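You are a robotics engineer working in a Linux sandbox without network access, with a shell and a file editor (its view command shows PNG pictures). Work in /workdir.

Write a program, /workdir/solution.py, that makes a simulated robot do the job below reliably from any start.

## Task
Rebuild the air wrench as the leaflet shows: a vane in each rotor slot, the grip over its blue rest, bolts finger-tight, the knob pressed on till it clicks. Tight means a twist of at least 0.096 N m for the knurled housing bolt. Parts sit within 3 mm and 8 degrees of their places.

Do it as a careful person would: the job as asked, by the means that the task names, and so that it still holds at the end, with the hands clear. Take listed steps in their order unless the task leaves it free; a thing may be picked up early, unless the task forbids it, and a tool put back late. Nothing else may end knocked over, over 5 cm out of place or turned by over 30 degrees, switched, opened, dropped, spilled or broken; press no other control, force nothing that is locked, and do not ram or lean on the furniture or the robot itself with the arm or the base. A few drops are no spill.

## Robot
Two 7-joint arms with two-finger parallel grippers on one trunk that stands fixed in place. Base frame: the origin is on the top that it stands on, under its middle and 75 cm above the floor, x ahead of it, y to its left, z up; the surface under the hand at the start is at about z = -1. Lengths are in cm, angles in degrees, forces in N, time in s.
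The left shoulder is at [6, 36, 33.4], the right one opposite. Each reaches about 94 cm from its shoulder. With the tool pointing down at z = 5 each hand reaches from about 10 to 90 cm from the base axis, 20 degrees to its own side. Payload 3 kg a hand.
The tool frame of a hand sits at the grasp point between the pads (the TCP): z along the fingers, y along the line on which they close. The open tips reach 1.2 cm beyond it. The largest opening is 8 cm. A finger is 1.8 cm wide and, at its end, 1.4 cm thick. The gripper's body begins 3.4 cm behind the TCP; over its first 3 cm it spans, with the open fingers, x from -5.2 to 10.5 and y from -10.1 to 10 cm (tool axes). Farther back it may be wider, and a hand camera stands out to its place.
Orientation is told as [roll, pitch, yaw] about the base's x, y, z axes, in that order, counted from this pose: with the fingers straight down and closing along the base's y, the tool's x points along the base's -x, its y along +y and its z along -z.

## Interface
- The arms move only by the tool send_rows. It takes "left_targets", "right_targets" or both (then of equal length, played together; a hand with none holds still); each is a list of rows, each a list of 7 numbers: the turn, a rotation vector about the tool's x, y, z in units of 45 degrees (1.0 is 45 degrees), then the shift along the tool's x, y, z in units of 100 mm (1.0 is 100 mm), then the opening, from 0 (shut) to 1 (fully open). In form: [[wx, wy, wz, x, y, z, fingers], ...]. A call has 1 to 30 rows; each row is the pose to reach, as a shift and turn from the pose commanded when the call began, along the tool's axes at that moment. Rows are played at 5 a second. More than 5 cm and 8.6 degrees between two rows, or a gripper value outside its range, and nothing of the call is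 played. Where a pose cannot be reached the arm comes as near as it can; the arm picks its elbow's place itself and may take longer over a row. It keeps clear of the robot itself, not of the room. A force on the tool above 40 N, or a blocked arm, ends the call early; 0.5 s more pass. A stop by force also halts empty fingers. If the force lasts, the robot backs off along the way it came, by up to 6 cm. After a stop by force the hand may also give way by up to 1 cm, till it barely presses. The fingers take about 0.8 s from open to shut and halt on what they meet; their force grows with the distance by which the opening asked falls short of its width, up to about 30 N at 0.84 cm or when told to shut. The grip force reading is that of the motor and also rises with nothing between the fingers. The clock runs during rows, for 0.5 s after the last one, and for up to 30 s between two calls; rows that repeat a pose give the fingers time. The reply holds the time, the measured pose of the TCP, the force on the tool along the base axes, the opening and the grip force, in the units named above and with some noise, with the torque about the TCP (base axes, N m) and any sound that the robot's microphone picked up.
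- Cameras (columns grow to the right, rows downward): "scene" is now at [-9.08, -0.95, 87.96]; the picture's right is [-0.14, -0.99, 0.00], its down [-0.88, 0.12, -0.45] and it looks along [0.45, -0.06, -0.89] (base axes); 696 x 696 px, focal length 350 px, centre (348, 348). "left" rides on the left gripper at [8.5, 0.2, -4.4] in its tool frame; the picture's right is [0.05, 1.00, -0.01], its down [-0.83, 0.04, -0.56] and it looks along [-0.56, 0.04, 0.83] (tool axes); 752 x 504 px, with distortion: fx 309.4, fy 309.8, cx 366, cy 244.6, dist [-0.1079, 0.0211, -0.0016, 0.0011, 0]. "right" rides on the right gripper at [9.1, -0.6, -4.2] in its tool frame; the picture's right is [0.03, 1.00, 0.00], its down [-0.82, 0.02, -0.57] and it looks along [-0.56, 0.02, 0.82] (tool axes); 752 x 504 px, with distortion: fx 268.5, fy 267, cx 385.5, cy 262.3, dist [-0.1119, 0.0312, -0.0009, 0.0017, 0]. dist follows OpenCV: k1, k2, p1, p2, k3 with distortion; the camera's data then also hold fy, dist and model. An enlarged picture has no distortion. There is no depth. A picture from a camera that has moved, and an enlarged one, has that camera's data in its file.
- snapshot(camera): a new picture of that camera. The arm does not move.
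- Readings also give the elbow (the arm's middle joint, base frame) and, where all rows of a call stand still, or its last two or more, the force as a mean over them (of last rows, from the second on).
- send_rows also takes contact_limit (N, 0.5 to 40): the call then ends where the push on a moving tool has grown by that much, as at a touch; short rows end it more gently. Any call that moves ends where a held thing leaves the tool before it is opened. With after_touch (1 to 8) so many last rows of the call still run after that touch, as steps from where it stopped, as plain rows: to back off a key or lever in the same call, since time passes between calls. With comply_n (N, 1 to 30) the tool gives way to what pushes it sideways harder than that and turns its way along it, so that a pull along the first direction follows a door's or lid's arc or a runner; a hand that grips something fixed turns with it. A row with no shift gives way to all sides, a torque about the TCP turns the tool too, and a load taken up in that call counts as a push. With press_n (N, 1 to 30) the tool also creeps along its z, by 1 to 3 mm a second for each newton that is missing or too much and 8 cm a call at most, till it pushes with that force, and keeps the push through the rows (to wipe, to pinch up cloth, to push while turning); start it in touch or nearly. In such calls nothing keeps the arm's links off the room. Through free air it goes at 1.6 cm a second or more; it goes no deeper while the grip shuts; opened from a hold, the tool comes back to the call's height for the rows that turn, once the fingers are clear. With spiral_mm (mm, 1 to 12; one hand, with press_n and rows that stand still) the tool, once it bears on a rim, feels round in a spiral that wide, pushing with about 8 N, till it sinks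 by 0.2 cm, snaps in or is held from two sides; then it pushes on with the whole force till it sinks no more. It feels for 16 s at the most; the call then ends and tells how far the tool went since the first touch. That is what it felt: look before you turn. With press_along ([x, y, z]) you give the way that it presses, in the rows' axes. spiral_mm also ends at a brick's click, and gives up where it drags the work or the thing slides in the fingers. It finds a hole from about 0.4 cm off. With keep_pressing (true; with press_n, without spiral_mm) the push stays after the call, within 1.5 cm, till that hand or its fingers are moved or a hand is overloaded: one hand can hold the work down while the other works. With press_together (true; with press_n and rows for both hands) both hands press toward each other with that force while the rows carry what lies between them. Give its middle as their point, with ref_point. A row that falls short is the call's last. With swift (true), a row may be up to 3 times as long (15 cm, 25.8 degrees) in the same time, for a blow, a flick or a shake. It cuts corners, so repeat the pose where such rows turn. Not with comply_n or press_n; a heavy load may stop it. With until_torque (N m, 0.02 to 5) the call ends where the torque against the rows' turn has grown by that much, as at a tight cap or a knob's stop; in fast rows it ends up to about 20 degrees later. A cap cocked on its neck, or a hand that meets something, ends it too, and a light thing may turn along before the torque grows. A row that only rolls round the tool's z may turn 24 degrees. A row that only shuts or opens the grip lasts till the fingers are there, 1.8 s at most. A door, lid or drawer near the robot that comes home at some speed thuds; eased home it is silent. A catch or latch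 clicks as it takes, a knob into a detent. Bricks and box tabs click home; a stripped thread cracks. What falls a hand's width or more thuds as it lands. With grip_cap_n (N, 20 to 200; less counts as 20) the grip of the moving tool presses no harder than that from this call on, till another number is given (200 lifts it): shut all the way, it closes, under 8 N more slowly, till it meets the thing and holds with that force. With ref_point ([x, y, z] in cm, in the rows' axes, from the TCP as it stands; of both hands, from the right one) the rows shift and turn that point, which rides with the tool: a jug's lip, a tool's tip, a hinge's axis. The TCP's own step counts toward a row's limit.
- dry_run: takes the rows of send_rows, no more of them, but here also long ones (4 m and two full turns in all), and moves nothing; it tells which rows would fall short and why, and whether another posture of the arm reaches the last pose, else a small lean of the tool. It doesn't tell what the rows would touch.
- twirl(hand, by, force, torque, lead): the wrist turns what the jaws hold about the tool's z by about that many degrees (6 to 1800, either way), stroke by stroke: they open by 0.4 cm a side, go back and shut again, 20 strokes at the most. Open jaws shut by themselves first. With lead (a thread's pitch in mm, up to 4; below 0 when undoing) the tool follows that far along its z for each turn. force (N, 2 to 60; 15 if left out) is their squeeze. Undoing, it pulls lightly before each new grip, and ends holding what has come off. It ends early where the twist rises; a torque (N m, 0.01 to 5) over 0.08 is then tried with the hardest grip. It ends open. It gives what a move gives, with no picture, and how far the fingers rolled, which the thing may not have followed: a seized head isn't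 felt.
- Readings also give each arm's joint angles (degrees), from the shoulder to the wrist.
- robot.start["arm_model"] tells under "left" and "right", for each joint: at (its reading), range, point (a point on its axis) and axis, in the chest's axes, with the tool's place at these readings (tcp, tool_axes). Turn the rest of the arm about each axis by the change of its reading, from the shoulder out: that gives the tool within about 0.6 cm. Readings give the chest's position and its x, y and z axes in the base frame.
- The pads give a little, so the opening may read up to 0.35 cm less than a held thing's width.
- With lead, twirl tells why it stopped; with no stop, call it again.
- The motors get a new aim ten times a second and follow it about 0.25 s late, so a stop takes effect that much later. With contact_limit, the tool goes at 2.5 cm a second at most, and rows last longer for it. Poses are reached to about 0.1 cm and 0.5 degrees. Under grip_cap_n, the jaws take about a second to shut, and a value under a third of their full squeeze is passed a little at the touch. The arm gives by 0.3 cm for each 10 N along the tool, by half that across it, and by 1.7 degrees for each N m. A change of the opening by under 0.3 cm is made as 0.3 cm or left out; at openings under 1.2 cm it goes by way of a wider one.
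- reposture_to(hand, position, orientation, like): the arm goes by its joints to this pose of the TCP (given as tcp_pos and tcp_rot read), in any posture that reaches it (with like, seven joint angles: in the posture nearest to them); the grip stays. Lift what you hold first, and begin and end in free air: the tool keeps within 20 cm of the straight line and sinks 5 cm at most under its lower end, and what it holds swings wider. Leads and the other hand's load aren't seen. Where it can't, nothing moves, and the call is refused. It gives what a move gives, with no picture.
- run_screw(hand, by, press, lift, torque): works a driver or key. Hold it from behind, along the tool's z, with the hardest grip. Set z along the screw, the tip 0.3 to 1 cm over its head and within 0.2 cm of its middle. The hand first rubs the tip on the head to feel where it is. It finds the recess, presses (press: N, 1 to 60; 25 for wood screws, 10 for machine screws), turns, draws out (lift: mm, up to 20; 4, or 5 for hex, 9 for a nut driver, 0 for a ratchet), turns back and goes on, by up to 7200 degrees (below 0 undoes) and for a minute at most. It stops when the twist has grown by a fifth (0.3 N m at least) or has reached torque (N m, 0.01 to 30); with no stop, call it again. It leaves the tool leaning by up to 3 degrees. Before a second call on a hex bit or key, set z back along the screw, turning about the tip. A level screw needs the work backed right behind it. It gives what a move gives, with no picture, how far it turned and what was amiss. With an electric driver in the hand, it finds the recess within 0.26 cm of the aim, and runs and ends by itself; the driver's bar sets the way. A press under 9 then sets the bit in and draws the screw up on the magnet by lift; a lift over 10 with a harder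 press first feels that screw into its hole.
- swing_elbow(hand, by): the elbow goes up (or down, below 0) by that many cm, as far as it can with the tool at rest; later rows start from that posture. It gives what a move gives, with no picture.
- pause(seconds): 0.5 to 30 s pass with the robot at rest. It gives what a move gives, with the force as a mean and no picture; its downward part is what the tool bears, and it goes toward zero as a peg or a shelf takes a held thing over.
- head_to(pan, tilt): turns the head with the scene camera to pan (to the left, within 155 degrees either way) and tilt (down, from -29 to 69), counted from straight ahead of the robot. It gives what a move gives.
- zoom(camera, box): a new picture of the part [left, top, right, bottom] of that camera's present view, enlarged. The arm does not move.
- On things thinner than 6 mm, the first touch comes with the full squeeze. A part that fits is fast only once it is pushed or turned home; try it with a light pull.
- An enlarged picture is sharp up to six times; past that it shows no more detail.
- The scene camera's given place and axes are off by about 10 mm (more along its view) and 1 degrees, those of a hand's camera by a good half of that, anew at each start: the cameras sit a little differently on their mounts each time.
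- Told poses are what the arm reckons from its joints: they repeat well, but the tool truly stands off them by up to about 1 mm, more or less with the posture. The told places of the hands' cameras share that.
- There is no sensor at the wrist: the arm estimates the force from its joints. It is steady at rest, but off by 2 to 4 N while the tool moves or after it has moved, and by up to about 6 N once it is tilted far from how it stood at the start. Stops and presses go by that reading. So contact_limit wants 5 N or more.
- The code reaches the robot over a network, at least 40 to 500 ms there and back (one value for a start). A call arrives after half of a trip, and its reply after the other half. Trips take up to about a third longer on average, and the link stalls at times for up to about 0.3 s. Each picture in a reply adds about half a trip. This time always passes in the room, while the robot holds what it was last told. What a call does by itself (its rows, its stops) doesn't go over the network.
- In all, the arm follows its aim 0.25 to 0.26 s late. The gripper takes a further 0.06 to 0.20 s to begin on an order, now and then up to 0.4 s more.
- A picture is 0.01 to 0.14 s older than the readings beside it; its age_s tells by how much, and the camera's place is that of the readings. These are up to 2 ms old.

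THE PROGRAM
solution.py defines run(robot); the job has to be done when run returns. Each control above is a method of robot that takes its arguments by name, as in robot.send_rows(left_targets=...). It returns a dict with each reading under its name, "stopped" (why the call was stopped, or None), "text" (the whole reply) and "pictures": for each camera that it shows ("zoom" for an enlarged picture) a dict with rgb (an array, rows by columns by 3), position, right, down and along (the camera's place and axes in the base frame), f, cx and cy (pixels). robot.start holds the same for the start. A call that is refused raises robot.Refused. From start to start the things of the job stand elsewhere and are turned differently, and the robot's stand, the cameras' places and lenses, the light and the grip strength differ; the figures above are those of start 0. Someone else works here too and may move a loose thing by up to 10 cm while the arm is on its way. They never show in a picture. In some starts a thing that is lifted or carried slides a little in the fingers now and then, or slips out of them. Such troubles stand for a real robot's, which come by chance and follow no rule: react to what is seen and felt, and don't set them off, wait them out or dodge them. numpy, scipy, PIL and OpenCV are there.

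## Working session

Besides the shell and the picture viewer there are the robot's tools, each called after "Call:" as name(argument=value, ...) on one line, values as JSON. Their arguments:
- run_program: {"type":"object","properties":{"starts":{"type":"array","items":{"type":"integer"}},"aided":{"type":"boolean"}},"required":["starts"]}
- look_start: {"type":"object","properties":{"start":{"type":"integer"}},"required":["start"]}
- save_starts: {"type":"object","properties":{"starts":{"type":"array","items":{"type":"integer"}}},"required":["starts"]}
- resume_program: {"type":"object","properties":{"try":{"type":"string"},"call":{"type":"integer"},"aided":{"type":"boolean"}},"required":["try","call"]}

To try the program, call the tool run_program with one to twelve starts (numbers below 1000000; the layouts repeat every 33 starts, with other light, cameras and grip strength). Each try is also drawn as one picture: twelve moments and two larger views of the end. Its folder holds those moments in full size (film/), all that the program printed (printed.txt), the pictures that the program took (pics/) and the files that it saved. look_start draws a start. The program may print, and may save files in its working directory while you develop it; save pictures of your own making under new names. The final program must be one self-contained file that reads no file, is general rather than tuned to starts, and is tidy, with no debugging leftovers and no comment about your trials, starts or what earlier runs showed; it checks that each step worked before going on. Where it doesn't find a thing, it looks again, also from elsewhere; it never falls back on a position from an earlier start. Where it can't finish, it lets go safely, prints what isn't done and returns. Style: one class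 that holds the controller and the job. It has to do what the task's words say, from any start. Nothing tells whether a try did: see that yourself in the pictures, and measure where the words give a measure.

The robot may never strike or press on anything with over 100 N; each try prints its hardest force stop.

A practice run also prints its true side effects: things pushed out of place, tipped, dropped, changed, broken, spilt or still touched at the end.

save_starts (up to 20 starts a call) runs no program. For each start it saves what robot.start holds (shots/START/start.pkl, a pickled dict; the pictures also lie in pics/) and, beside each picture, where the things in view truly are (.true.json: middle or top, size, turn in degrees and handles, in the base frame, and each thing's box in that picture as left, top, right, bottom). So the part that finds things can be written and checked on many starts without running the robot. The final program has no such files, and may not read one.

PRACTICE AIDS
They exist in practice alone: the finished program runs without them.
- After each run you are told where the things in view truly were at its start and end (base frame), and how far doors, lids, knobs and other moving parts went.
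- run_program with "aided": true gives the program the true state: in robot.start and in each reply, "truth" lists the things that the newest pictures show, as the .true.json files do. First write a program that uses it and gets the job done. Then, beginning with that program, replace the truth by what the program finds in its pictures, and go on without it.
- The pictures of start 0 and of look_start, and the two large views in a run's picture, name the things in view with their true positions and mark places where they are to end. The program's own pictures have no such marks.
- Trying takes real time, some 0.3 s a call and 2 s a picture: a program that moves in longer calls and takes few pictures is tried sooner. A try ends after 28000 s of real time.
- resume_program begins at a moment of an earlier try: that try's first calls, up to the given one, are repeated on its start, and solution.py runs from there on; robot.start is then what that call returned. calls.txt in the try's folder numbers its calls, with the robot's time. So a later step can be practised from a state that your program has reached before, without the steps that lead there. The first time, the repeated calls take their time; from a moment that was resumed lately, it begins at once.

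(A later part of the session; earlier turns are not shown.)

```bash
cd /workdir; cat src/a_geometry.py src/b_parts.py
```

```text
"""Rebuilds the air wrench in the order of its leaflet.

Every part is known by its shape. The shapes are found in the pictures by their edges, picked up
with a grip that suits both the bench and the seat, measured again in the hand by two cameras,
lowered by touch and looked at once more. Lengths are in cm, angles in degrees.
"""
from types import SimpleNamespace as Record

import cv2
import numpy as np
from numpy.linalg import inv, norm
from scipy.ndimage import gaussian_filter1d, maximum_filter1d
from scipy.optimize import least_squares
from scipy.spatial.transform import Rotation


# ---------------------------------------------------------------- poses

def pose(x=0.0, y=0.0, z=0.0, yaw=0.0, pitch=0.0, roll=0.0):
    T = np.eye(4)
    T[:3, :3] = Rotation.from_euler('xyz', [roll, pitch, yaw], degrees=True).as_matrix()
    T[:3, 3] = x, y, z
    return T


def twist(shift, turn):
    T = pose(*shift)
    T[:3, :3] = Rotation.from_rotvec(np.radians(turn)).as_matrix()
    return T


def turn_of(T):
    return np.degrees(Rotation.from_matrix(T[..., :3, :3]).as_rotvec())


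def yaw_of(T):
    return np.degrees(np.arctan2(T[..., 1, 0] - T[..., 0, 1], T[..., 0, 0] + T[..., 1, 1]))


def lean_of(T):
    return np.degrees(np.arccos(np.clip(T[..., 2, 2], -1, 1)))


def wrap(angle, period=360):
    return (angle + period / 2) % period - period / 2


def raised(T, height):
    T = T.copy()
    T[..., 2, 3] += height
    return T


def between(A, B, share):
    step = inv(A) @ B
    return A @ twist(share * step[:3, 3], share * turn_of(step))


def apply(T, points):
    points = np.asarray(points, float)
    if T.ndim == 2:
        return points @ T[:3, :3].T + T[:3, 3]
    return points @ T[:, :3, :3].transpose(0, 2, 1) + T[:, None, :3, 3]


def miss(T, goal, point):
    """How far sideways a point that rides on T is from where it would be at the goal; turns count too."""
    off = T @ inv(goal)
    return max(norm((apply(off, point) - point)[:2]), norm(turn_of(off)) / 14)


def alike(A, B):
    return abs(A - B)[:3, :3].max() < 0.35 and norm((A - B)[:3, 3]) < 10


def unit(v):
    return v / (norm(v, axis=-1, keepdims=True) + 1e-12)


def lattice(xs, ys, zs):
    return np.stack(np.meshgrid(xs, ys, zs), -1).reshape(-1, 3)


def polar(radius, angle):
    return radius * np.cos(np.radians(angle)), radius * np.sin(np.radians(angle))


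# ---------------------------------------------------------------- shapes
# A shape tells which points lie in it and lists its edges as rows of point, direction and
# radius. A row with a radius lies on an axis and stands for the outline of the drum around it.

def circle(radius, z, at=(0, 0)):
    x, y = polar(1, np.linspace(0, 360, int(20 + 18 * radius), endpoint=False))
    return np.c_[at[0] + radius * x, at[1] + radius * y, z + 0 * x, -y, x, 0 * x, 0 * x]


def line(a, b, radius=0.0, spacing=0.35):
    a, b = np.array(a, float), np.array(b, float)
    count = int(1.5 + norm(b - a) / spacing)
    points = a + (np.arange(count)[:, None] + 0.5) / count * (b - a)
    return np.c_[points, np.tile([*unit(b - a), radius], (count, 1))]


def lathe(*profile, at=(0, 0)):
    """A turned shape, from (radius, z) pairs that run upward."""
    radii, heights = np.array(profile, float).T
    edges = [circle(r, z, at) for r, z in profile]
    for (r, low), (r_next, high) in zip(profile, profile[1:]):
        if r == r_next:
            edges += [line((*at, low), (*at, high), side * r, 0.15) for side in (-1, 1)]

    def has(P):
        return (P[:, 0] - at[0]) ** 2 + (P[:, 1] - at[1]) ** 2 < np.interp(P[:, 2], heights, radii, 0, 0) ** 2
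    return Record(has=has, edges=np.vstack(edges))


def prism(outline, low, high, frame=np.eye(4), spacing=0.35):
    outline = np.array(outline, float)
    corner, grain = outline.min(0) - 0.1, np.ptp(outline, axis=0).max() / 1500
    stencil = np.zeros(((outline.max(0) + 0.1 - corner) / grain).astype(int)[::-1], np.uint8)
    cv2.fillPoly(stencil, [((outline - corner) / grain).astype(np.int32)], 1)
    edges = np.vstack([line(*ends, spacing=spacing) for a, b in zip(outline, np.roll(outline, -1, 0))
                       for ends in (((*a, low), (*b, low)), ((*a, high), (*b, high)), ((*a, low), (*a, high)))])
    edges[:, :6] = np.c_[apply(frame, edges[:, :3]), edges[:, 3:6] @ frame[:3, :3].T]

    def has(P):
        P = apply(inv(frame), P)
        u, v = np.clip((P[:, :2] - corner) / grain, 0, np.array(stencil.shape[::-1]) - 1).astype(int).T
        return (stencil[v, u] > 0) & (P[:, 2] >= low) & (P[:, 2] <= high)
    return Record(has=has, edges=edges)


def box(x0, x1, y0, y1, z0, z1, spacing=0.35):
    return prism([(x0, y0), (x1, y0), (x1, y1), (x0, y1)], z0, z1, spacing=spacing)


def solid(add=(), cut=(), paint=(), rough=()):
    """Joins shapes. Painted lines count as edges; rough shapes take up room but give no edges."""
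    corners = np.vstack([s.edges[:, :3] for s in (*add, *rough)])
    low, high = corners.min(0) - 0.2, corners.max(0) + 0.2

    def has(points):
        inside = ((points > low) & (points < high)).all(-1)
        P = points[inside]
        filled = np.any([s.has(P) for s in (*add, *rough)], 0)
        for s in cut:
            filled &= ~s.has(P)
        inside[inside] = filled
        return inside

    edges = np.vstack([np.zeros((0, 7))] + [s.edges for s in (*add, *cut)])
    a = unit(np.cross(edges[:, 3:6], (0.31, 0.17, 0.93)))
    b = np.cross(edges[:, 3:6], a)
    x, y = polar(0.02, np.arange(0, 360, 10)[:, None, None])
    filled = has(edges[:, :3] + x * a + y * b).mean(0)
    sharp = (filled > 0.1) & (filled < 0.92) & (abs(filled - 0.5) > 0.07)
    grid = np.stack(np.meshgrid(*(np.arange(p, q, 0.17) for p, q in zip(low, high))), -1)
    full = has(grid)
    skin = full & ~np.all([np.roll(full, s, axis) for s in (-1, 1) for axis in range(3)], 0)
    return Record(has=has, edges=np.vstack([edges[sharp | (edges[:, 6] != 0)], *paint]),
                  skin=np.vstack([grid[skin], edges[sharp, :3], *(s.edges[:, :3] for s in rough)]))


def seen_edges(shape, T, eye, hiders=(), every=1):
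    """The edge points of a shape at T that can be seen from the eye, with their directions."""
    edges = shape.edges[::every]
    own_eye = apply(inv(T), eye)
    out = unit(np.cross(edges[:, 3:6], own_eye - edges[:, :3])) * np.sign(edges[:, 6:])
    P = edges[:, :3] + abs(edges[:, 6:]) * out
    seen = (edges[:, 6] == 0) | (shape.has(P - 0.02 * out) & ~shape.has(P + 0.02 * out))
    steps = np.r_[0.04, 0.08, np.arange(0.13, 2, 0.1), np.arange(2, 13, 0.25)][:, None, None]
    seen &= ~shape.has(P + steps * unit(own_eye - P)).any(0)
    P, directions = apply(T, P[seen]), edges[seen, 3:6] @ T[:3, :3].T
    for other in hiders:
        Q, other_eye = apply(inv(other.pose), P), apply(inv(other.pose), eye)
        seen = ~other.kind.shape.has(Q + steps[4:] * unit(other_eye - Q)).any(0)
        P, directions = P[seen], directions[seen]
    return P, directions


# ---------------------------------------------------------------- the parts

def chamfered(radius, low, high, chamfer, at=(0, 0)):
    ends = radius - chamfer
    return lathe((ends, low), (radius, low + abs(chamfer)), (radius, high - abs(chamfer)), (ends, high), at=at)


def drum(radius, low, high, at=(0, 0)):
    return lathe((radius, low), (radius, high), at=at)


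def ring(radius, z):
    return circle(radius, z)[::2, :3]


def lying(radius, length):
    return pose(-length / 2, 0, radius, pitch=90)


def kind(name, shape, colours, period=0, rests=(), brinks=(), roughness=0.0, reversible=False):
    """period: the turn after which the part looks the same again, 0 if it is round.

    rests: how it may lie when it is not upright. brinks: poses on edge from which it falls upright.
    """
    return Record(name=name, shape=shape, colours=colours, period=period, rests=[np.eye(4), *rests], brinks=brinks,
                  roughness=roughness, reversible=reversible, height=shape.skin[:, 2].max())


def wooden(name, x, y, z, *foot):
    """A bar on the bench. Its ends are drawn more densely, since they alone fix it lengthwise."""
    ends = [line((end, -y, z + 0.01), (end, y, z + 0.01), spacing=y / 25) for end in (-x, x)]
    shape = solid([box(-x, x, -y, y, 0, z), *foot], paint=ends)
    return kind(name, shape, dict(wood=shape.edges[:, :3] * (0.98, 0.9, 1)), period=180)


PIN_AT = (2.42, 0)
BOLTS_AT = [polar(3.555, a) for a in (0, 120, 240)]
LOBES = [polar(4.25 if abs(a) < 5 else 3.41, a + third)
         for third in (0, 120, 240) for a in (-4.4, 4.4, 22.2, 41, 60, 79, 97.8)]
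SLOTTED = [apply(pose(yaw=a), (x, y, 0))[:2] for a in range(0, 360, 60)
           for x, y in [(1.984, -0.25), (0.862, -0.25), (0.862, 0.25), (1.984, 0.25), polar(2, 22), polar(2, 38)]]
BLADE = [(0.4, 0), (0.5, 0.1), (0.5, 4.2), (0.4, 4.3), (-0.4, 4.3), (-0.5, 4.2), (-0.5, 0.1), (-0.4, 0)]
GRIP_CORE = lattice(np.arange(-12.5, -7), (-1, 0, 1), 3.8)
NOSE_HEIGHT = 6.07

NOSE = kind('nose', solid(
    [prism(LOBES, -1.1, 0)],
    [drum(2.85, -0.3, 0), drum(1.42, -1.1, -0.3), drum(0.7, -4, -1.1), drum(0.207, -1.1, -0.3, PIN_AT),
     *(drum(0.29, -1.1, 0, at) for at in BOLTS_AT)],
    rough=[drum(3.1, -2.4, -1.1), box(-13.6, 6.1, -5.1, 5.1, -6.07, -5.28), box(-2.3, 2.3, -4.3, 4.3, -5.3, -2.2),
           box(-11.8, -9.2, -1.6, 1.6, -5.3, 2), *(drum(0.6, -5.3, -4.8, (x, y)) for x in (-12.5, 5) for y in (-4, 4))]),
    dict(steel=ring(2.2, -0.3), blue=[(x, y, -5.3) for x in (-9.5, -8, -6.5) for y in (-3.5, 0, 3.5)]), period=360)
NOSE.rests = [pose(z=NOSE_HEIGHT)]
RACK = wooden('rack', 10.5, 1, 2.32, box(-11.26, 11.26, -1.75, 1.75, 0, 0.6))
BLOCK = wooden('block', 11.3, 2.5, 3)

PIN = kind('pin', solid([chamfered(0.2, 0, 6.6, 0.1)]), {}, rests=[lying(0.2, 6.6)], reversible=True)
BEARING = kind('bearing', solid([chamfered(1.4, 0, 0.8, 0.083)], [chamfered(0.6, 0, 0.8, -0.083)],
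                                paint=[circle(0.87, 0.81), circle(1.136, 0.81)]),
               dict(red=ring(1, 0.8), steel=ring(0.3, 0.8)), reversible=True)
FRONT = kind('front plate', solid([drum(2.8, 0, 0.8)], [drum(0.636, 0, 0.8), drum(0.22, 0, 0.8, PIN_AT)]),
             dict(yellow=ring(1.8, 0.8)), period=360, reversible=True)
ROTOR = kind('rotor', solid([prism(SLOTTED, 2.15, 6.45, spacing=0.25), chamfered(0.585, 0, 8.05, 0.18)]),
             dict(steel=ring(1.5, 6.45)), period=60, rests=[lying(2, 8.05) @ pose(yaw=a) for a in (0, 30)])
CYLINDER = kind('cylinder', solid([drum(2.8, 0, 4.4)], [drum(2.27, 0, 4.4, (-0.22, 0)), drum(0.224, 0, 4.4, PIN_AT)]),
                dict(dark=ring(1.5, 4.4)), period=360, rests=[lying(2.8, 4.4)], reversible=True)
VANE = kind('vane', solid([prism(BLADE, -0.125, 0.125, pose(roll=90), spacing=0.16)]),
            dict(orange=[(x, 0, z) for x in (-0.25, 0, 0.25) for z in (3.6, 4, 4.25)]), period=180,
            rests=[pose(0, 2.15, 0.125, roll=90)], reversible=True)
REAR = kind('rear plate', solid(
    [drum(2.8, 0, 0.8), drum(1.85, 0.8, 1.6)],
    [lathe((1.42, 0.8), (1.42, 1.5), (1.52, 1.6)), drum(0.636, 0, 0.8), drum(0.221, 0, 0.8, PIN_AT)]),
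    dict(steel=ring(2.3, 0.8)), period=360, rests=[pose(z=1.6, roll=180)], brinks=[pose(z=2.73, pitch=77)])
HOUSING = kind('housing', solid(
    [prism(LOBES, 0, 6.6)], [drum(2.83, 0, 6.6), *(drum(0.275, 0, 6.6, at) for at in BOLTS_AT)],
    rough=[box(-6.3, -3.3, -1.5, 1.5, 1, 5.8), box(-14, -6.3, -1.6, 1.6, 1.9, 5.4), box(-16.6, -14, -0.7, 0.7, 2.9, 4.3)]),
    dict(teal=[*ring(3.1, 6.6)[::5], *lattice((-4.4, -5, -5.6), (-0.8, 0, 0.8), 5)], dark=GRIP_CORE, black=GRIP_CORE), period=360)
HOUSING.rests = [pose(z=0.3, pitch=-5)]
COVER = kind('cover', solid(
    [prism(LOBES, 0, 0.6), lathe((1.3, 0.6), (1.3, 1.5), (1.2, 1.6)), lathe((0.4, 1.6), (0.4, 2.45), (0.285, 2.6))],
    [drum(0.289, 0, 0.6, at) for at in BOLTS_AT]), dict(dark=ring(2.6, 0.6)), period=120, brinks=[pose(z=3.2, pitch=-70)])
BOLT = kind('bolt', solid([chamfered(0.24, 0, 8.1, 0.1), lathe((0.67, 8), (0.67, 9.69), (0.56, 9.8))]), {},
            rests=[pose(-4.9, 0, 0.24, pitch=87)], roughness=0.15)
KNOB = kind('knob', solid([lathe((1.173, 0), (1.173, 1.43), (1.03, 1.6))], [drum(0.42, 0, 1)]),
            dict(red=[*ring(0.7, 1.6), *ring(0.2, 1.6)]), rests=[lying(1.2, 1.6), pose(z=1.6, roll=180)], roughness=0.2)
THIN = PIN, BOLT, VANE
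KEYED = FRONT, REAR, CYLINDER, ROTOR

BASE_PLATES = kind('base plates', solid(
    rough=[box(-4, 15.9, y, y + 20, -1, 0.1) for y in (-46, 26)],
    paint=[line((15.9, 26 * side, 0), (x, y * side, 0)) for side in (-1, 1) for x, y in ((0, 26), (15.9, 40))]), {})


# ---------------------------------------------------------------- the hands and their grips
# A hand's frame has z up the wrist, the fingers closing along y and the camera on the side of -x.

TOOL_AXES = np.array([-1, 1, -1])
FINGER = kind('finger', solid(rough=[prism([(0, -1.2), (1.45, -1.2), (1.6, 0.6), (2.7, 2.6), (2.7, 3.4), (0, 3.4)],
                                           -0.92, 0.92, pose(yaw=90, roll=90))]), {})
PALM = kind('palm', solid(rough=[box(-1.9, 1.9, -10.2, 10.2, 3.4, 10.7)]), {})


def thinned(points, grain):
    """One point for each cell of that size: the lowest."""
    points = points[np.argsort(points[:, 2])]
    return points[np.unique((points / grain).round(), axis=0, return_index=True)[1]]


FINGER_POINTS = np.array([(x, y, z) for x in np.linspace(-0.9, 0.9, 7) for z in np.arange(-1.2, 3.4, 0.4)
                          for y in np.linspace(0, np.interp(z, (-1.2, 0.6, 2.6), (1.45, 1.6, 2.7)), 6)])
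PALM_POINTS = np.vstack([
    lattice(np.linspace(-1.85, 1.85, 7), np.linspace(-10.2, 10.2, 35), 3.5),
    [(side * (1.85 + (z - 3.5) * (0.23 - 0.011 * abs(y))), y, z) for side in (-1, 1) for y in np.linspace(-10.2, 10.2, 27) for z in range(4, 11)],
    lattice(np.linspace(3, 5.25, 4), np.linspace(-1.7, 1.7, 7), (4.4, 5.6, 6.8, 8.1)),
    apply(pose(-9.35, 0, 6.55, pitch=-34), lattice(*[np.linspace(-1.4, 1.4, 5)] * 3)), line((-8.3, 0, 6.8), (-3, 0, 8.8))[:, :3],
    lattice(np.linspace(-3.8, 3.8, 7), range(-9, -3), 11),
    *(circle(min(z / 2.4, 5.8), z)[::4, :3] for z in range(11, 34, 3))])
SLIDES = sorted(lattice((0, -0.6, 0.6), (0, -0.6, 0.6, -1.2, 1.2, -1.8), np.arange(-45, 46, 9)),
                key=lambda slide: norm(slide / (0.7, 0.9, 14)))


def finger_points(gap):
    one = FINGER_POINTS + (0, gap / 2, 0)
    return np.vstack([one, one * (1, -1, 1)])


def grip(at, width, bite, yaws=None, cost=0.0, skew=0):
    """A pinch about a point of the part, or a height on its axis. That point lies `bite` above the fingertips."""
    return Record(at=at if np.ndim(at) else (0, 0, at), width=width, bite=bite, yaws=yaws, cost=cost, skew=skew,
                  opening=np.clip(width + 0.9 + abs(skew) / 21, 1.4, 8))


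def askew(heights, width, bite, yaws=None):
    """Pinches of a thin lying part, also aslant: it swings into line as the fingers close."""
    return [grip(at, width, bite, yaws, number / 4 + abs(skew) / 20, skew)
            for number, at in enumerate(heights) for skew in (0, -16, 16, -33, 33, -50, 50)]


def handling(kind, drop, rim, *grips, fallen):
    """drop: from how high over its seat the part may be let go. rim: how far off its axis it may be pressed."""
    kind.drop, kind.rim, kind.grips, kind.fallen_grips = drop, rim, grips, fallen


ENDS, FACES, EDGES = 'ends', (0, 180), (90, 270)
handling(PIN, 0.3, 0, grip(4.6, 0.4, 1.0), grip(5.95, 0.4, 0.75, cost=1),
         fallen=[*askew((5.6, 4.5, 3.3), 0.4, 0.2), grip(3.3, 6.6, 0.2, ENDS, 3)])
handling(BEARING, 0.66, 0, grip(0.62, 2.8, 0.17), fallen=[grip(0.4, 2.8, 0.3), grip(0.4, 0.8, 0.3, ENDS)])
handling(FRONT, 0.7, 1.4, grip(0.55, 5.6, 0.25), fallen=[grip(0.4, 5.6, 0.5), grip(0.4, 0.8, -1, ENDS)])
handling(ROTOR, 0.3, 0, grip(5.6, 4, 0.8), grip(7.5, 1.17, 0.7, cost=0.5),
         fallen=[grip(5.6, 4, 1.1), grip(4.3, 4, 1.1, cost=0.5), grip(7.4, 1.17, 0.9, cost=0.5), grip(1, 1.17, 0.8, cost=1),
                 grip(4.3, 4, 0.5, cost=2)])
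handling(CYLINDER, 0.3, 2.6, grip(3.6, 5.6, 0.8), fallen=[grip(3.2, 5.6, 1), grip(2.2, 4.4, 0, ENDS)])
handling(VANE, 3.1, 0.4, *(grip((x, 0, 3.85), 0.25, 0.45, FACES) for x in (-0.4, 0.4)),
         fallen=[grip(3.9, 1, 0.125, EDGES), *askew((3.2, 2.15), 1, 0.125, (*EDGES, 84, 96, 264, 276)),
                 grip(2.15, 4.3, 0.125, ENDS, 1), grip(3.8, 0.25, 0.45, FACES), grip(2.15, 0.25, 0.3, FACES)])
handling(REAR, 0.3, 1.6, grip(1.27, 3.7, 0.33), grip(0.52, 5.6, 0.28, cost=0.3), fallen=[grip(0.4, 5.6, 0.7), grip(1.2, 3.7, 0.4)])
handling(HOUSING, 1.3, 3.2, grip((-4.9, 0, 4.4), 3, 0.9, (180,)), grip((-4.9, 0, 4.4), 3, 0.9, (0,), cost=5),
         grip((-3.05, 0, 6.3), 0.72, 0.33, EDGES, cost=3),
         fallen=[grip((-4.9, 0, 3.4), 3, 0.9, FACES), grip((-5.3, 0, 3.4), 4.8, 0.8, ENDS), grip((-9, 0, 3.6), 3.2, 0.9, FACES, 3)])
handling(COVER, 0.1, 0, grip(1.25, 2.6, 0.38), grip(2.2, 0.8, 0.35, cost=1.5),
         fallen=[grip(1.3, 2.6, 0.4), grip(2.2, 0.8, 0.5, cost=1),
                 *(grip((*polar(0.42, a), 0.3), 7.6, 0.5, (a + 90, a + 270), 3) for a in (0, 120, 240))])
handling(BOLT, 0.5, 0, grip(9, 1.38, 0.7),
         fallen=[grip(8.9, 1.38, 0.6), *askew((6.5, 4, 1.5), 0.48, 0.25)])
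handling(KNOB, 0.7, 0, grip(1, 2.35, 0.6), fallen=[grip(0.8, 2.35, 0.7), grip(0.8, 1.6, 0.6, ENDS, 1)])


def has_fallen(part):
    return lean_of(part.pose) > 20


def either_way_up(part):
    """The poses that a part may be said to have: both ends of some parts are alike."""
    poses = [part.pose, part.pose @ pose(z=part.kind.height, roll=180)]
    return [T for T in poses if lean_of(T) < 110] if part.kind.reversible else poses[:1]


def holds(part, finely=False):
    """Ways in which a hand fits on the part from above: for each grip, poses of the hand in the part's frame."""
    fallen, up = has_fallen(part), part.pose[2, :3]
    tilts = range(-55, 56, 5) if finely or fallen else (0, 10, -10, 20, -20, 30, -30, 45, -45, 55, -55)
    shifts = [pose(aside) for aside in ((0, -0.3, 0.3) if finely else (0,))]
    for g in part.kind.fallen_grips if fallen else part.kind.grips:
        if g.yaws is ENDS:
            turned = [pose(*g.at, roll=roll) for roll in (-90, 90)]
        else:
            level = fallen * np.degrees(np.arctan2(up[1], up[0]))
            turned = [pose(*g.at, yaw) for yaw in g.yaws or level + np.arange(0, 360, 5 if finely else 10)]
        if fallen:
            turned = [T @ pose(pitch=np.degrees(np.arctan2(up @ T[:3, 0], up @ T[:3, 2]))) @ pose(yaw=g.skew) for T in turned]
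            tilted = [pose(z=-g.bite, pitch=tilt) @ shift @ pose(-np.clip(tilt / 20, -0.9, 0.9), 0, 1.2)
                      for tilt in tilts for shift in ([np.eye(4)] if tilt else [pose(x) for x in (0, -0.6, 0.6)])]
        else:
            tilted = [pose(pitch=tilt) @ shift @ pose(-0.4 * np.sign(tilt) * (g.bite < 0.42), 0, 1.2 - g.bite)
                      for tilt in tilts for shift in shifts]
        poses = (np.array(turned)[:, None] @ tilted).reshape(-1, 4, 4)
        bulk = np.vstack([finger_points(g.opening if g.skew else g.width + 0.3), PALM_POINTS[::3] - (0, 0, 0.3)])
        yield g, np.reshape([T for T in poses[upright(part.pose @ poses)] if not part.kind.shape.has(apply(T, bulk)).any()], (-1, 4, 4))


def upright(poses):
    return (lean_of(poses) < 57) & (abs(poses[:, 2, 1]) < 0.5)


def squared(held, g):
    """How a part comes to lie in the hand as the flat pads close on it."""
    if g.yaws is ENDS:
        across = held[:3, 2]
    else:
        across = held[:3, :3] @ pose(yaw=g.yaws[0])[:3, 1] if g.yaws else unit((0, 1, 0) - held[1, 2] * held[:3, 2])
    pinch = apply(held, g.at)
    return twist(pinch * (1, 0, 1), np.degrees(np.cross(across, (0, np.sign(across[1]), 0)))) @ pose(*-pinch) @ held


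def sag(part, g):
    """How far a lying part may swing down when it is lifted by one end."""
    reach = norm(part.kind.shape.skin - g.at, axis=1)
    return has_fallen(part) * (norm(part.kind.shape.skin.mean(0) - g.at) > 1) * min(reach.max() - 1, 8)


def standoff(grasp):
    return raised(grasp @ pose(z=4), 2)


def wrist_state(hand, H):
    """How far the wrist is from the shoulder, how far it is bent back, and the yaw that the last joint has in mid-range."""
    up = H[..., :3, 2]
    flange = H[..., :3, 3] + 21 * up - hand.shoulder
    wrist = flange - 8.8 * unit(flange - (flange * up).sum(-1, keepdims=True) * up)
    span = norm(wrist, axis=-1)
    forearm = np.arccos(np.minimum((span ** 2 + 476) / (78.6 * span), 1)) - np.arcsin(wrist[..., 2] / span)
    bend = np.degrees(forearm - np.arcsin(0.999 * (up * unit(flange * (1, 1, 0))).sum(-1))) - 78
    return span, bend, np.degrees(np.arctan2(flange[..., 1], flange[..., 0])) - 45 * hand.side


def strain(hand, H):
    """How awkward poses are for an arm; infinite where they are out of its reach."""
    span, bend, easy_yaw = wrist_state(hand, H)
    swing = abs(wrap(yaw_of(H) - easy_yaw))
    cost = (swing / 135) ** 4 + (span - np.clip(span, 28, 64)) ** 2 / 25 + (lean_of(H) / 28) ** 2 + np.clip(bend - 10, 0, 45) ** 2 / 300
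    room = norm((H[..., :3, 3] + 24 * H[..., :3, 2] - hand.shoulder * (1, -1, 1))[..., :2], axis=-1)
    cost += np.maximum(27 - room, 0) / 3
    return np.where((span > 22.3) & (span < 70.5) & (swing < 156) & (room > 14), cost, np.inf)


# ---------------------------------------------------------------- heights over the bench

MAP_CORNER, MAP_CELL, MAP_SIZE = np.array([-20, -90]), 0.15, (720, 1200)
MARGINS = 0, 0.4, 0.9, 1.6
WALL = 99


def map_cells(points):
    cells = np.clip((points[..., :2] - MAP_CORNER) / MAP_CELL, 0, np.array(MAP_SIZE) - 1).astype(int)
    return cells[..., 0], cells[..., 1]


def stamp(heights, points):
    np.maximum.at(heights, map_cells(points), points[:, 2])


def shortfall(heights, poses, points):
    """By how much each pose has to rise before all its points are above the map."""
    P = apply(poses, points)
    return (heights[map_cells(P)] - P[..., 2]).max(-1)


def hidden(heights, eye, points):
    """The share of the points that the things on the map hide from the eye."""
    rays = points + unit(eye - points) * np.arange(1, 16, 0.4)[:, None, None]
    return (heights[map_cells(rays)] > rays[..., 2]).any(0).mean()


def narrowly(relief):
    """The same maps with smaller margins, for when there is no other way."""
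    return relief[:1] + relief[:3]


def hand_shortfalls(relief, poses, gap):
    """The same for a whole hand: with no margin to the sides, a small one and a wide one."""
    return np.array([np.maximum(shortfall(relief[k], poses, finger_points(gap)),
                                shortfall(relief[k + 1], poses, PALM_POINTS) + 0.2 + 0.3 * k) for k in range(len(relief) - 1)])
```

```bash
cd /workdir; cat src/c_vision.py
```

```text
# ---------------------------------------------------------------- pictures
# A view stands at told.pose @ mount.pose: where the robot says, mended by the calibration.

def make_view(rgb, f, centre, told, mount):
    pixels = rgb[::5, ::5].reshape(-1, 3) + 6.0
    grey = np.median(pixels[np.argsort(np.ptp(pixels, axis=1) / pixels.max(1))[:len(pixels) * 2 // 3]], 0)
    return Record(rgb=rgb, tone=20 * np.sqrt(rgb.astype(np.float32) + 8), f=f, centre=np.array(centre),
                  told=Record(pose=told), mount=mount, grey=grey)


def camera_pose(picture):
    T = pose(*picture['position'])
    T[:3, :3] = Rotation.from_matrix(np.array([picture[k] for k in ('right', 'down', 'along')]).T).as_matrix()
    return T


def eye_of(view):
    return view.told.pose @ view.mount.pose


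def project(view, points):
    q = apply(inv(eye_of(view)), points)
    return view.f * q[..., :2] / np.maximum(q[..., 2:], 0.1) + view.centre


def on_plane(view, pixels, z):
    C = eye_of(view)
    rays = np.c_[(pixels - view.centre) / view.f, np.ones(len(pixels))] @ C[:3, :3].T
    return C[:3, 3] + rays * (z - C[2, 3]) / rays[:, 2:]


def sample(image, pixels, how=cv2.INTER_LINEAR):
    return cv2.remap(image, pixels.astype(np.float32), None, how)


def stitch(tiles, f=1500):
    spans = np.array([(np.array([[0, 0], t.rgb.shape[1::-1]]) - t.centre) / t.f for t in tiles]) * f
    centre = -spans.min((0, 1))
    size = tuple(int(n) - 2 for n in spans.max((0, 1)) + centre)
    total = weight = 0
    for t in tiles:
        warp = np.c_[np.eye(2) * f / t.f, centre - t.centre * f / t.f]
        fade = np.outer(*(np.bartlett(n + 2)[1:-1] for n in t.rgb.shape[:2])).astype(np.float32)
        total = total + cv2.warpAffine(t.rgb * fade[..., None], warp, size)
        weight = weight + cv2.warpAffine(fade, warp, size)
    rgb = (total / (weight[..., None] + 1e-12)).round().astype(np.uint8)
    return make_view(rgb, f, centre, tiles[0].told.pose, tiles[0].mount)


def is_colour(rgb, grey, name):
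    """Which pixels have the named colour, judged against the grey of the bench."""
    hue, saturation, value = cv2.split(cv2.cvtColor((rgb + np.float32(6)) / np.float32(grey), cv2.COLOR_RGB2HSV))
    if name in ('dark', 'black'):
        return (value < (0.72 if name == 'dark' else 0.5)) & (saturation < 0.4)
    if name == 'steel':
        return saturation < 0.3
    usual, spread, least = dict(red=(7, 23, 0.27), orange=(22, 24, 0.42), yellow=(43, 21, 0.27), wood=(38, 30, 0.17),
                                teal=(186, 22, 0.27), blue=(214, 22, 0.27))[name]
    return (abs(wrap(hue - usual)) < spread) & (saturation > least)


def coloured(view, points, name):
    return is_colour(sample(view.rgb, project(view, points)[None]), view.grey, name).mean()


def colour_share(views, kind, T):
    return float(np.mean([coloured(view, apply(T, points), name) for view in views for name, points in kind.colours.items()] or 1))


def edge_profiles(view, P, directions, reach, by_colour):
    """Looks across each model edge and rates the picture's edges that lie within reach of it."""
    C = eye_of(view)
    uv = project(view, P)
    inside = ((uv > 4) & (uv < np.array(view.rgb.shape[1::-1]) - 5)).all(1)
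    if inside.sum() < 3:
        return None
    P, uv = P[inside], uv[inside]
    scale = view.f / ((P - C[:3, 3]) @ C[:3, 2])
    along = (project(view, P + 0.01 * directions[inside]) - uv) / 0.01
    length = np.minimum(norm(along, axis=1) / scale, 1)
    along = unit(along)
    across = along[:, ::-1] * (-1, 1)
    span = max(reach * scale.mean(), 2.0)
    step = max(0.25, span / 60)
    offsets = np.arange(-span - 7, span + 7, step)
    pixels = uv[:, None] + across[:, None] * offsets[:, None]
    strips = np.array([sample(view.tone, pixels + k * along[:, None], cv2.INTER_CUBIC) for k in range(-2, 3)])
    if by_colour:
        grey = unit(np.sqrt(view.grey))
        strips = 0.7 * (strips - (strips @ grey)[..., None] * grey)
    sharp, soft = (norm(gaussian_filter1d(strips.mean(0), blur / step, axis=1, order=1, mode='nearest'), axis=2) / step
                   for blur in (0.9, 3))
    slope = 1.6 * np.maximum(sharp - soft, 0)
    askew = norm(gaussian_filter1d(strips[3:].sum(0) - strips[:2].sum(0), 0.9 / step, axis=1), axis=2) / 6
    rating = slope ** 2 / (slope ** 2 + 12 * askew ** 2 + 9)
    rating[:, 1:-1] *= (sharp[:, 1:-1] > sharp[:, :-2]) & (sharp[:, 1:-1] >= sharp[:, 2:])
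    rating[:, abs(offsets) > span + 3] = 0
    best = np.argsort(-rating, axis=1)[:, :8]
    pull = np.c_[across, -(across * (uv - view.centre)).sum(1) / view.f] * scale[:, None] @ C[:3, :3].T
    return Record(points=P, pull=pull, offsets=offsets[best], rating=np.take_along_axis(rating, best, 1),
                  length=length, span=np.full(len(P), span))


def loose(owner, shift, turn, about=None):
    """Lets fit() move a pose by about this much, along and about the axes of a given frame."""
    spread = np.r_[np.broadcast_to(shift, 3), np.broadcast_to(turn, 3)] + 1e-5
    return Record(owner=owner, spread=spread, frame=np.eye(4) if about is None else inv(owner.pose) @ about)


def fit(views, parts, freedoms, reach, hiders=()):
    """Moves the freed poses until the parts' edges lie on the pictures' edges.

    Leaves with each part its support: the share of its edges that is borne out, in all and by each picture.
    """
    stiffness = np.concatenate([f.spread for f in freedoms]) ** -2.0
    moved = np.zeros(len(stiffness))
    edges = {}
    for span in [*np.geomspace(reach, 0.03, max(2, int(np.log2(reach / 0.03)) + 1)), 0.03]:
        strips, rows, owners = [], [], []
        for part in parts:
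            part.support, part.supports = 0.0, np.zeros(len(views))
        for number, view in enumerate(views):
            C = eye_of(view)
            for index, part in enumerate(parts):
                if (id(view), index) not in edges or any(f.owner is part for f in freedoms):
                    others = [h for h in hiders if h is not part]
                    edges[id(view), index] = seen_edges(part.kind.shape, part.pose, C[:3, 3], others)
                P, directions = edges[id(view), index]
                bare = P[:, 2] > part.buried
                strip = edge_profiles(view, P[bare], directions[bare], max(span, part.kind.roughness),
                                      by_colour=part.kind is VANE and span > 0.11)
                if strip is None:
                    continue
                J = np.zeros((len(strip.points), len(stiffness)))
                for k, f in enumerate(freedoms):
                    if any(f.owner is o for o in (part, view.told, view.mount)):
                        W = (C if f.owner is view.mount else f.owner.pose) @ f.frame
                        lever = np.radians(np.cross(strip.points - W[:3, 3], strip.pull))
                        sign = 1 if f.owner is part else -1
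                        J[:, 6 * k:6 * k + 6] = sign * np.c_[strip.pull @ W[:3, :3], lever @ W[:3, :3]]
                strips.append(strip)
                rows.append(J)
                owners.append(np.full(len(J), index * len(views) + number))
        if not strips:
            return
        J, owners = np.vstack(rows), np.concatenate(owners)
        offsets, rating, length, spans = (np.concatenate([getattr(s, k) for s in strips])
                                          for k in ('offsets', 'rating', 'length', 'span'))
        step = np.zeros(len(stiffness))
        for narrowing in np.geomspace(0.7, 0.17, 20):
            width = np.maximum(spans * narrowing, 0.8)
            gaps = offsets - (J @ step)[:, None]
            odds = rating * np.exp(-0.5 * (gaps / width[:, None]) ** 2)
            total = odds.sum(1)
            weight = length * total / (total + 0.3) / (1 + width ** 2)
            gaps = (odds * gaps).sum(1) / (total + 1e-9)
            step += np.linalg.solve(J.T @ (J * weight[:, None]) + np.diag(stiffness),
                                    J.T @ (weight * gaps) - stiffness * (moved + step))
        moved += step
        for f, s in zip(freedoms, step.reshape(-1, 6)):
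            f.owner.pose = f.owner.pose @ f.frame @ twist(s[:3], s[3:]) @ inv(f.frame)
        borne, shown = (np.bincount(owners, w, len(parts) * len(views)).reshape(len(parts), -1)
                        for w in (length * odds.max(1), length))
        for part, some, all_ in zip(parts, borne, shown):
            part.support, part.supports = some.sum() / (all_.sum() + 3), some / (all_ + 3)


def best_fit(views, part, starts, freedom, hiders):
    """Fits a part from several starts, and from more of them the less the pictures bear it out."""
    best = 0.0, part.pose
    for count, part.pose in enumerate(starts):
        fit(views, [part], [freedom], 0.4, hiders)
        best = max(best, (part.support + 0.05 * (count == 0), part.pose), key=lambda b: b[0])
        if count >= 4 and best[0] > 0.5 - 0.003 * count:
            break
    part.pose = best[1]
    fit(views, [part], [freedom], 0.1, hiders)
    if part.kind in KEYED and lean_of(part.pose) < 45:
        best = part.support, part.pose
        find_turn(views, part)
        fit(views, [part], [freedom], 0.1, hiders)
        part.support, part.pose = max(best, (part.support - 0.005, part.pose), key=lambda b: b[0])


def find_turn(views, part):
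    """Turns a round part about its axis to where its holes or slots show."""
    P, directions = seen_edges(part.kind.shape, np.eye(4), np.array([0, 0, 60.0]))
    telling = abs((unit(P * (1, 1, 0)) * directions).sum(1)) > 0.3
    telling &= P[:, 2] > P[telling, 2].max() - 0.05
    turns = np.array([part.pose @ pose(yaw=a) for a in np.arange(-part.kind.period / 2, part.kind.period / 2, 0.5)])
    P, Q = apply(turns, P[telling]), apply(turns, P[telling] + 0.01 * directions[telling])
    score = 0
    for view in views:
        uv = project(view, P)
        across = unit(project(view, Q) - uv)[..., ::-1] * (-1, 1)
        across *= max(1.0, 0.04 * view.f / norm(eye_of(view)[:3, 3] - part.pose[:3, 3]))
        tone = cv2.GaussianBlur(view.tone, (0, 0), 1)
        contrast = norm(sample(tone, uv + across) - sample(tone, uv - across), axis=2)
        score = score + (contrast / (contrast + 15)).mean(1)
    part.pose = turns[np.argmax(score)]


def edge_rays(view, mask, z, cell):
    """The rays to the edges within a mask, and the planes through the eye in which those edges lie."""
    C = eye_of(view)
    zoom = min(1.0, 1.3 * (C[2, 3] - z) / view.f / cell)
    tone = cv2.GaussianBlur(cv2.resize(view.tone, None, fx=zoom, fy=zoom, interpolation=cv2.INTER_AREA), (0, 0), 0.7)
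    gx, gy = (cv2.Scharr(tone, cv2.CV_32F, *order).astype(np.int16) for order in ((1, 0), (0, 1)))
    mask = cv2.resize(mask.astype(np.uint8), tone.shape[1::-1], interpolation=cv2.INTER_NEAREST)
    v, u = np.nonzero(cv2.Canny(gx, gy, 90, 170, L2gradient=True) * mask)
    channel = np.hypot(gx[v, u], gy[v, u]).argmax(1)
    across = unit(np.c_[gx[v, u, channel], gy[v, u, channel]].astype(float))
    xy = ((np.c_[u, v] + 0.5) / zoom - 0.5 - view.centre) / view.f
    planes = (unit(np.c_[across, -(across * xy).sum(1)]) @ C[:3, :3].T).astype(np.float32)
    rays = np.c_[xy, np.ones(len(xy))] @ C[:3, :3].T
    return Record(eye=C[:3, 3], planes=planes, slopes=rays[:, :2] / np.minimum(rays[:, 2:], -0.2))


def vote(views, masks, kind, poses, cell, buried, play):
    """Lets the edges within the masks vote for where over the bench each of the poses may be.

    With much play in height, each picture votes by itself, and the height is where the pictures agree.
    """
    z, margin = poses[0][2, 3], norm(kind.shape.edges[:, :3], axis=1).max() + 1
    sights = [edge_rays(view, mask, z, cell) for view, mask in zip(views, masks)]
    ground = np.vstack([s.eye[:2] + s.slopes * (z - s.eye[2]) for s in sights])
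    if len(ground) < 10:
        return []
    corner, centre = ground.min(0) - margin, np.median(ground, 0)
    size = ((ground.max(0) + margin - corner) / cell).astype(int)

    def tally(sight, T):
        eye = sight.eye - (*centre, 0)
        P, directions = seen_edges(kind.shape, T, eye, every=1 + len(kind.shape.edges) // 300)
        P, directions = P[P[:, 2] > buried], directions[P[:, 2] > buried]
        slant = norm(np.cross(directions, unit(eye - P)), axis=1)
        i, j = np.nonzero(abs(sight.planes @ (directions / slant[:, None]).T.astype(np.float32)) < 0.16)
        cells = ((sight.eye[:2] + sight.slopes[i] * (P[j, 2:] - sight.eye[2]) - P[j, :2] - corner) / cell).astype(int)
        on_grid = ((cells >= 0) & (cells < size)).all(1)
        votes = np.bincount(np.ravel_multi_index(cells[on_grid].T, size), slant[j[on_grid]] / slant.sum(), size.prod())
        return cv2.GaussianBlur(votes.reshape(size).astype(np.float32), (5, 5), 0.8)

    def peaks(votes):
        for _ in range(min(3 + 250 // len(poses), 60)):
            _, score, _, (b, a) = cv2.minMaxLoc(votes)
            yield score, corner + cell * np.array([a + 0.5, b + 0.5])
            cv2.circle(votes, (b, a), int(0.8 / cell), 0, -1)

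    def votes_for(places, level, eye, votes):
        spots = eye[:2] + (places - eye)[:, :2] * (eye[2] - level) / (eye[2] - places[:, 2:])
        return votes[tuple(np.clip((spots - corner) / cell, 0, size - 1).astype(int).T)]

    found = []
    for T in poses:
        x, y, level = apply(T, (0, 0, kind.height / 2))
        T = pose(-x, -y) @ T
        tallies = [tally(sight, T) for sight in sights]
        if play < 1 or len(views) == 1:
            found += [(score, pose(*spot) @ T) for score, spot in peaks(sum(tallies))]
            continue
        for sight, votes in zip(sights, tallies):
            for _, spot in peaks(votes.copy()):
                ray = sight.eye - (*spot, level)
                places = (*spot, level) + np.outer(np.arange(-play, play, cell / 2), ray / ray[2])
                scores = np.prod([votes_for(places, level, s.eye, v) for s, v in zip(sights, tallies)], 0)
                found.append((scores.max(), pose(*places[scores.argmax()] - (0, 0, level)) @ T))
    return sorted(found, key=lambda f: -f[0])


def make_part(kind, T):
    return Record(kind=kind, pose=T, buried=-np.inf, support=0.0, score=0.0)


def middle(part):
    return apply(part.pose, (0, 0, part.kind.height / 2))


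def skin(part):
    return apply(part.pose, part.kind.shape.skin)


def surroundings(part):
    """Points around what shows of a part."""
    points = apply(part.pose, part.kind.shape.edges[:, :3])
    return (thinned(points[points[:, 2] > part.buried], 0.5)[:, None] + ring(1.2, 0)).reshape(-1, 3)


def settle(views, part, reach, play, hiders):
    """Fits a part that rests on the bench or on something else. With much play in height, it may also lean any way."""
    lean = 10 if play >= 1 and len(views) > 1 else 6 if part.kind is HOUSING else 3 if part.kind in THIN or lean_of(part.pose) > 3 else 0.5
    frame = pose(*middle(part))
    spread = (1, 1, 0.2 if part.kind is HOUSING else play), (lean, lean, 10)
    fit(views, [part], [loose(part, *spread, frame)], reach, hiders)
    if part.kind is HOUSING:
        turn = max((0, 120, 240), key=lambda a: colour_share(views, HOUSING, part.pose @ pose(yaw=a)) + 0.1 * (a == 0))
        part.pose = part.pose @ pose(yaw=turn)
    if part.kind in KEYED:
        if abs(part.pose[2, 2]) > 0.7:
            find_turn(views, part)
        else:
            fit(views, [part], [loose(part, 0.05, (0.5, 0.5, 20))], 0.4, hiders)
        fit(views, [part], [loose(part, *spread, frame)], 0.15, hiders)


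def all_turns(kind, rests, bench):
    poses = []
    for rest in rests:
        if 45 < lean_of(rest) < 135:
            yaws = range(0, 360, 4 if kind in THIN else 6)
        elif kind in (FRONT, REAR, CYLINDER):
            yaws = range(0, 360, 45 if kind is CYLINDER else 360)
        else:
            yaws = range(0, kind.period or 1, 12 if kind in (VANE, ROTOR) else 2 if kind in (RACK, BLOCK) else 6)
        poses += [pose(z=bench, yaw=a) @ rest for a in yaws]
    return poses


def tumbles(kind, height):
    """Poses that point every way, with their middle at that height."""
    step, poses = 9 if kind in THIN else 15, []
    spins = range(0, kind.period, 20 if kind is not VANE else 30) if kind in (VANE, ROTOR, COVER, HOUSING) else (0,)
    for lean in range(0, 91 if kind.reversible else 181, step):
        for yaw in np.linspace(0, 360, int(360 / step * np.sin(np.radians(lean))) + 1, endpoint=False):
            poses += [pose(z=height, yaw=yaw, pitch=lean) @ pose(z=-kind.height / 2, yaw=spin) for spin in spins]
    return poses


def search(views, masks, kind, poses, cell, tries, buried=-np.inf, play=0.05, likelihood=lambda part: 1, hiders=()):
    """The likeliest places of a kind of part within the masks, the best first."""
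    seeds, found = [], []
    votes = [(score * likelihood(make_part(kind, T)), T) for score, T in vote(views, masks, kind, poses, cell, buried, play)[:1500]]
    for score, T in sorted(votes, key=lambda v: -v[0]):
        if any(norm(T[:3, 3] - S[:3, 3]) < 0.6 and norm(T[:3, 2] - S[:3, 2]) < 0.3
               and (kind not in (NOSE, HOUSING, VANE) or norm(T[:3, 0] - S[:3, 0]) < 0.3) for S in seeds):
            continue
        if score and colour_share(views, kind, T) > 0.3:
            seeds.append(T)
        if len(seeds) == tries:
            break
    for T in seeds:
        part = make_part(kind, T)
        part.buried = buried
        settle(views, part, max(2 * cell, 0.25, 0.4 * (play >= 1)), play, hiders)
        part.score = part.supports.prod() ** (1 / len(views)) * colour_share(views, kind, part.pose) * likelihood(part)
        found.append(part)
    distinct = []
    for part in sorted(found, key=lambda p: -p.score):
        if all(norm(middle(part) - middle(other)) > 1.5 for other in distinct):
            distinct.append(part)
    return distinct


def patch(view, points):
    """The part of a picture that the hull of the points covers."""
    mask = np.zeros(view.rgb.shape[:2], np.uint8)
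    ahead = points[apply(inv(eye_of(view)), points)[:, 2] > 3]
    if len(ahead):
        cv2.fillConvexPoly(mask, cv2.convexHull(np.clip(project(view, ahead), -3e4, 3e4).astype(np.int32)), 1)
    return mask > 0


def outline(view, points, margin=0.25):
    """The part of a picture that a close swarm of points covers."""
    mask = np.zeros(view.rgb.shape[:2], np.uint8)
    u, v = np.clip(project(view, points), 0, np.array(mask.shape[::-1]) - 1).T
    mask[v.astype(int), u.astype(int)] = 1
    return grow(mask, margin * view.f / norm(eye_of(view)[:3, 3] - points.mean(0))) > 0


def grow(image, radius):
    size = 2 * int(round(radius)) + 1
    return cv2.dilate(image, cv2.getStructuringElement(cv2.MORPH_ELLIPSE, (size, size)))


def zones_of(kind, views, masks, bench):
    """The masks, cut down to the colour that a kind of part has."""
    for name in {'red', 'orange', 'wood'} & set(kind.colours):
        masks = [mask & (grow(is_colour(view.rgb, view.grey, name).astype(np.uint8), 0.4 * view.f / (eye_of(view)[2, 3] - bench)) > 0)
                 for view, mask in zip(views, masks)]
    return masks


def find_parts(views, masks, wanted, bench, holder=None):
    """Finds the wanted kinds on the bench or in a holder, the plainest first, so that their edges cannot mislead later on."""
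    found = []
    cell = max(0.08, 2 * (eye_of(views[0])[2, 3] - bench) / views[0].f)
    for kind in (BLOCK, RACK, HOUSING, COVER, CYLINDER, FRONT, REAR, BEARING, KNOB, ROTOR, VANE, BOLT, PIN):
        count = sum(k is kind for k in wanted)
        for rests in (kind.rests[:1], [] if holder else kind.rests[1:]):
            if not count or not rests:
                continue
            poses, buried = all_turns(kind, rests, bench), bench + holder.kind.height + 0.1 if holder else -np.inf
            if kind is VANE and holder:
                poses = [raised(T, 0.55) for T in poses if abs(wrap(yaw_of(T) - yaw_of(holder.pose), 180)) > 75]
            for part in search(views, zones_of(kind, views, masks, bench), kind, poses, cell, 8 + 3 * count, buried)[:count]:
                if part.score > (0.24 if len(views) > 1 else 0.29):
                    found.append(part)
                    masks = [mask & ~outline(view, skin(part)) for view, mask in zip(views, masks)]
                    count -= 1
    return found


def end_contrast(views, part):
    """How plainly a thin part stops at both its ends, as a mere edge of something bigger would not."""
    steps, contrasts = np.array([0.35, 0.5, 0.65]), []
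    for end in (0, part.kind.height):
        sides = np.array([apply(part.pose, lattice((-0.1, 0.1), (-0.1, 0.1), end + way * steps)) for way in (-1, 1)])
        tones = np.array([sample(view.tone, project(view, sides)) for view in views])
        in_picture = tones.max(3).min((1, 2)) > 57
        contrasts.append((norm(tones[:, 0] - tones[:, 1], axis=2).mean(1) * in_picture).mean())
    return min(contrasts)


def flank_contrast(views, vane):
    """How much redder a vane is than what lies on either side of it, as a mere strip of wood would not be."""
    spine, gains = apply(vane.pose, lattice(0, 0, np.linspace(0.4, 3.9, 12))), []
    for view in views:
        aside = 0.8 * unit(np.cross(vane.pose[:3, 2], eye_of(view)[:3, 3] - middle(vane)))
        rgb = (sample(view.rgb, project(view, np.array([spine - aside, spine, spine + aside]))) + 6.0) / view.grey
        left, own, right = np.median(rgb[..., 0] / rgb.sum(2), 1)
        gains.append(own - max(left, right))
    return np.mean(gains)


def plainness(views, part):
    ends = end_contrast(views, part) / 40 if part.kind in THIN else 1
    return np.clip(min(ends, flank_contrast(views, part) / 0.08 if part.kind is VANE else 1), 0, 1)


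def find_stray(views, masks, kind, bench, likelihood):
    """Finds a part that may lie on the bench, lean on something or lie on top of it."""
    zones, found = zones_of(kind, views, masks, bench), []
    on_top = [T for level in np.arange(5.7, 14, 2.4) for T in all_turns(kind, kind.rests, bench + level)]
    anyhow = [(tumbles(kind, bench + 1.3), 1.3), (tumbles(kind, bench + 3.7) + on_top, 1.3)] * (len(views) > 1)
    for poses, play in [(all_turns(kind, [rest], bench), 0.05) for rest in kind.rests] + anyhow:
        found += search(views, zones, kind, poses, 0.12, 14, play=play, likelihood=lambda part: likelihood(part) * plainness(views, part))
        if any(part.score > 0.55 for part in found):
            break
    return sorted(found, key=lambda part: -part.score)[:1]


def odd_spots(view, mask, bench, before=None):
    """Places on the bench where the mask holds the most sharp edges, or the most that an earlier picture lacks."""
    now, then = (norm(cv2.GaussianBlur(v.tone, (0, 0), 1) - cv2.GaussianBlur(v.tone, (0, 0), 3), axis=2) for v in (view, before or view))
    if before:
        now -= grow(cv2.resize(then, now.shape[::-1]), 2)
    busy, pixels = cv2.GaussianBlur(np.clip(now - 8, 0, 10) * mask, (0, 0), 20), []
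    for _ in range(4):
        pixels.append(cv2.minMaxLoc(busy)[3])
        cv2.circle(busy, pixels[-1], 100, 0, -1)
    return list(on_plane(view, np.array(pixels), bench))


def find_leaflet(view, bench):
    """The corners of the standing leaflet, from the long bright edge on which it stands."""
    x, y = np.meshgrid(np.arange(-16, 14, 0.2), np.arange(-55, 55, 0.25), indexing='ij')
    light = cv2.GaussianBlur(view.tone.mean(2), (0, 0), 1.5)
    best = 0, None
    for yaw in np.arange(-30, 30, 0.4):
        T = pose(54, 0, bench, yaw)
        flat = sample(light, project(view, apply(T, np.stack([x, y, 0 * x], -1))))
        rise = np.minimum(flat[3:-1], flat[4:]) - flat[:-4]
        rise = np.where(rise > 14, np.minimum(rise, 60), -250)
        total = np.cumsum(rise, 1)
        run = total - np.minimum.accumulate(total, 1)
        row, end = np.unravel_index(run.argmax(), run.shape)
        start = total[row, :end + 1].argmin()
        if 30 < y[0, end] - y[0, start] < 55 and run[row, end] > best[0]:
            width = y[0, end] - y[0, start]
            best = run[row, end], apply(T, [(x[row, 0] + back * width, side, up * width)
                                            for back, up in ((-0.008, 0), (0.23, 0.65), (0.475, 0))
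                                            for side in (y[0, start] - 0.5, y[0, end] + 0.5)])
    return best[1]


def find_wood(view, mask, bench):
    """Points that cover the wooden things: as high over each spot as their outline allows."""
    wood = cv2.morphologyEx((is_colour(cv2.blur(view.rgb, (3, 3)), view.grey, 'wood') & mask).astype(np.uint8),
                            cv2.MORPH_OPEN, np.ones((3, 3)))
    wood = cv2.morphologyEx(wood, cv2.MORPH_CLOSE, np.ones((21, 21)))
    wood = cv2.morphologyEx(wood, cv2.MORPH_OPEN, np.ones((17, 17)))
    grid = np.stack(np.meshgrid(np.arange(0, 70, 0.15), np.arange(-60, 60, 0.15), bench), -1)[:, :, 0]
    levels = np.linspace(0.7, 3.1, 5)
    filled = np.cumprod([sample(wood, project(view, grid + (0, 0, z))) for z in levels], 0).sum(0).astype(int)
    return grid[filled > 0] + np.outer(levels[np.minimum(filled[filled > 0], 4)], (0, 0, 1))
```

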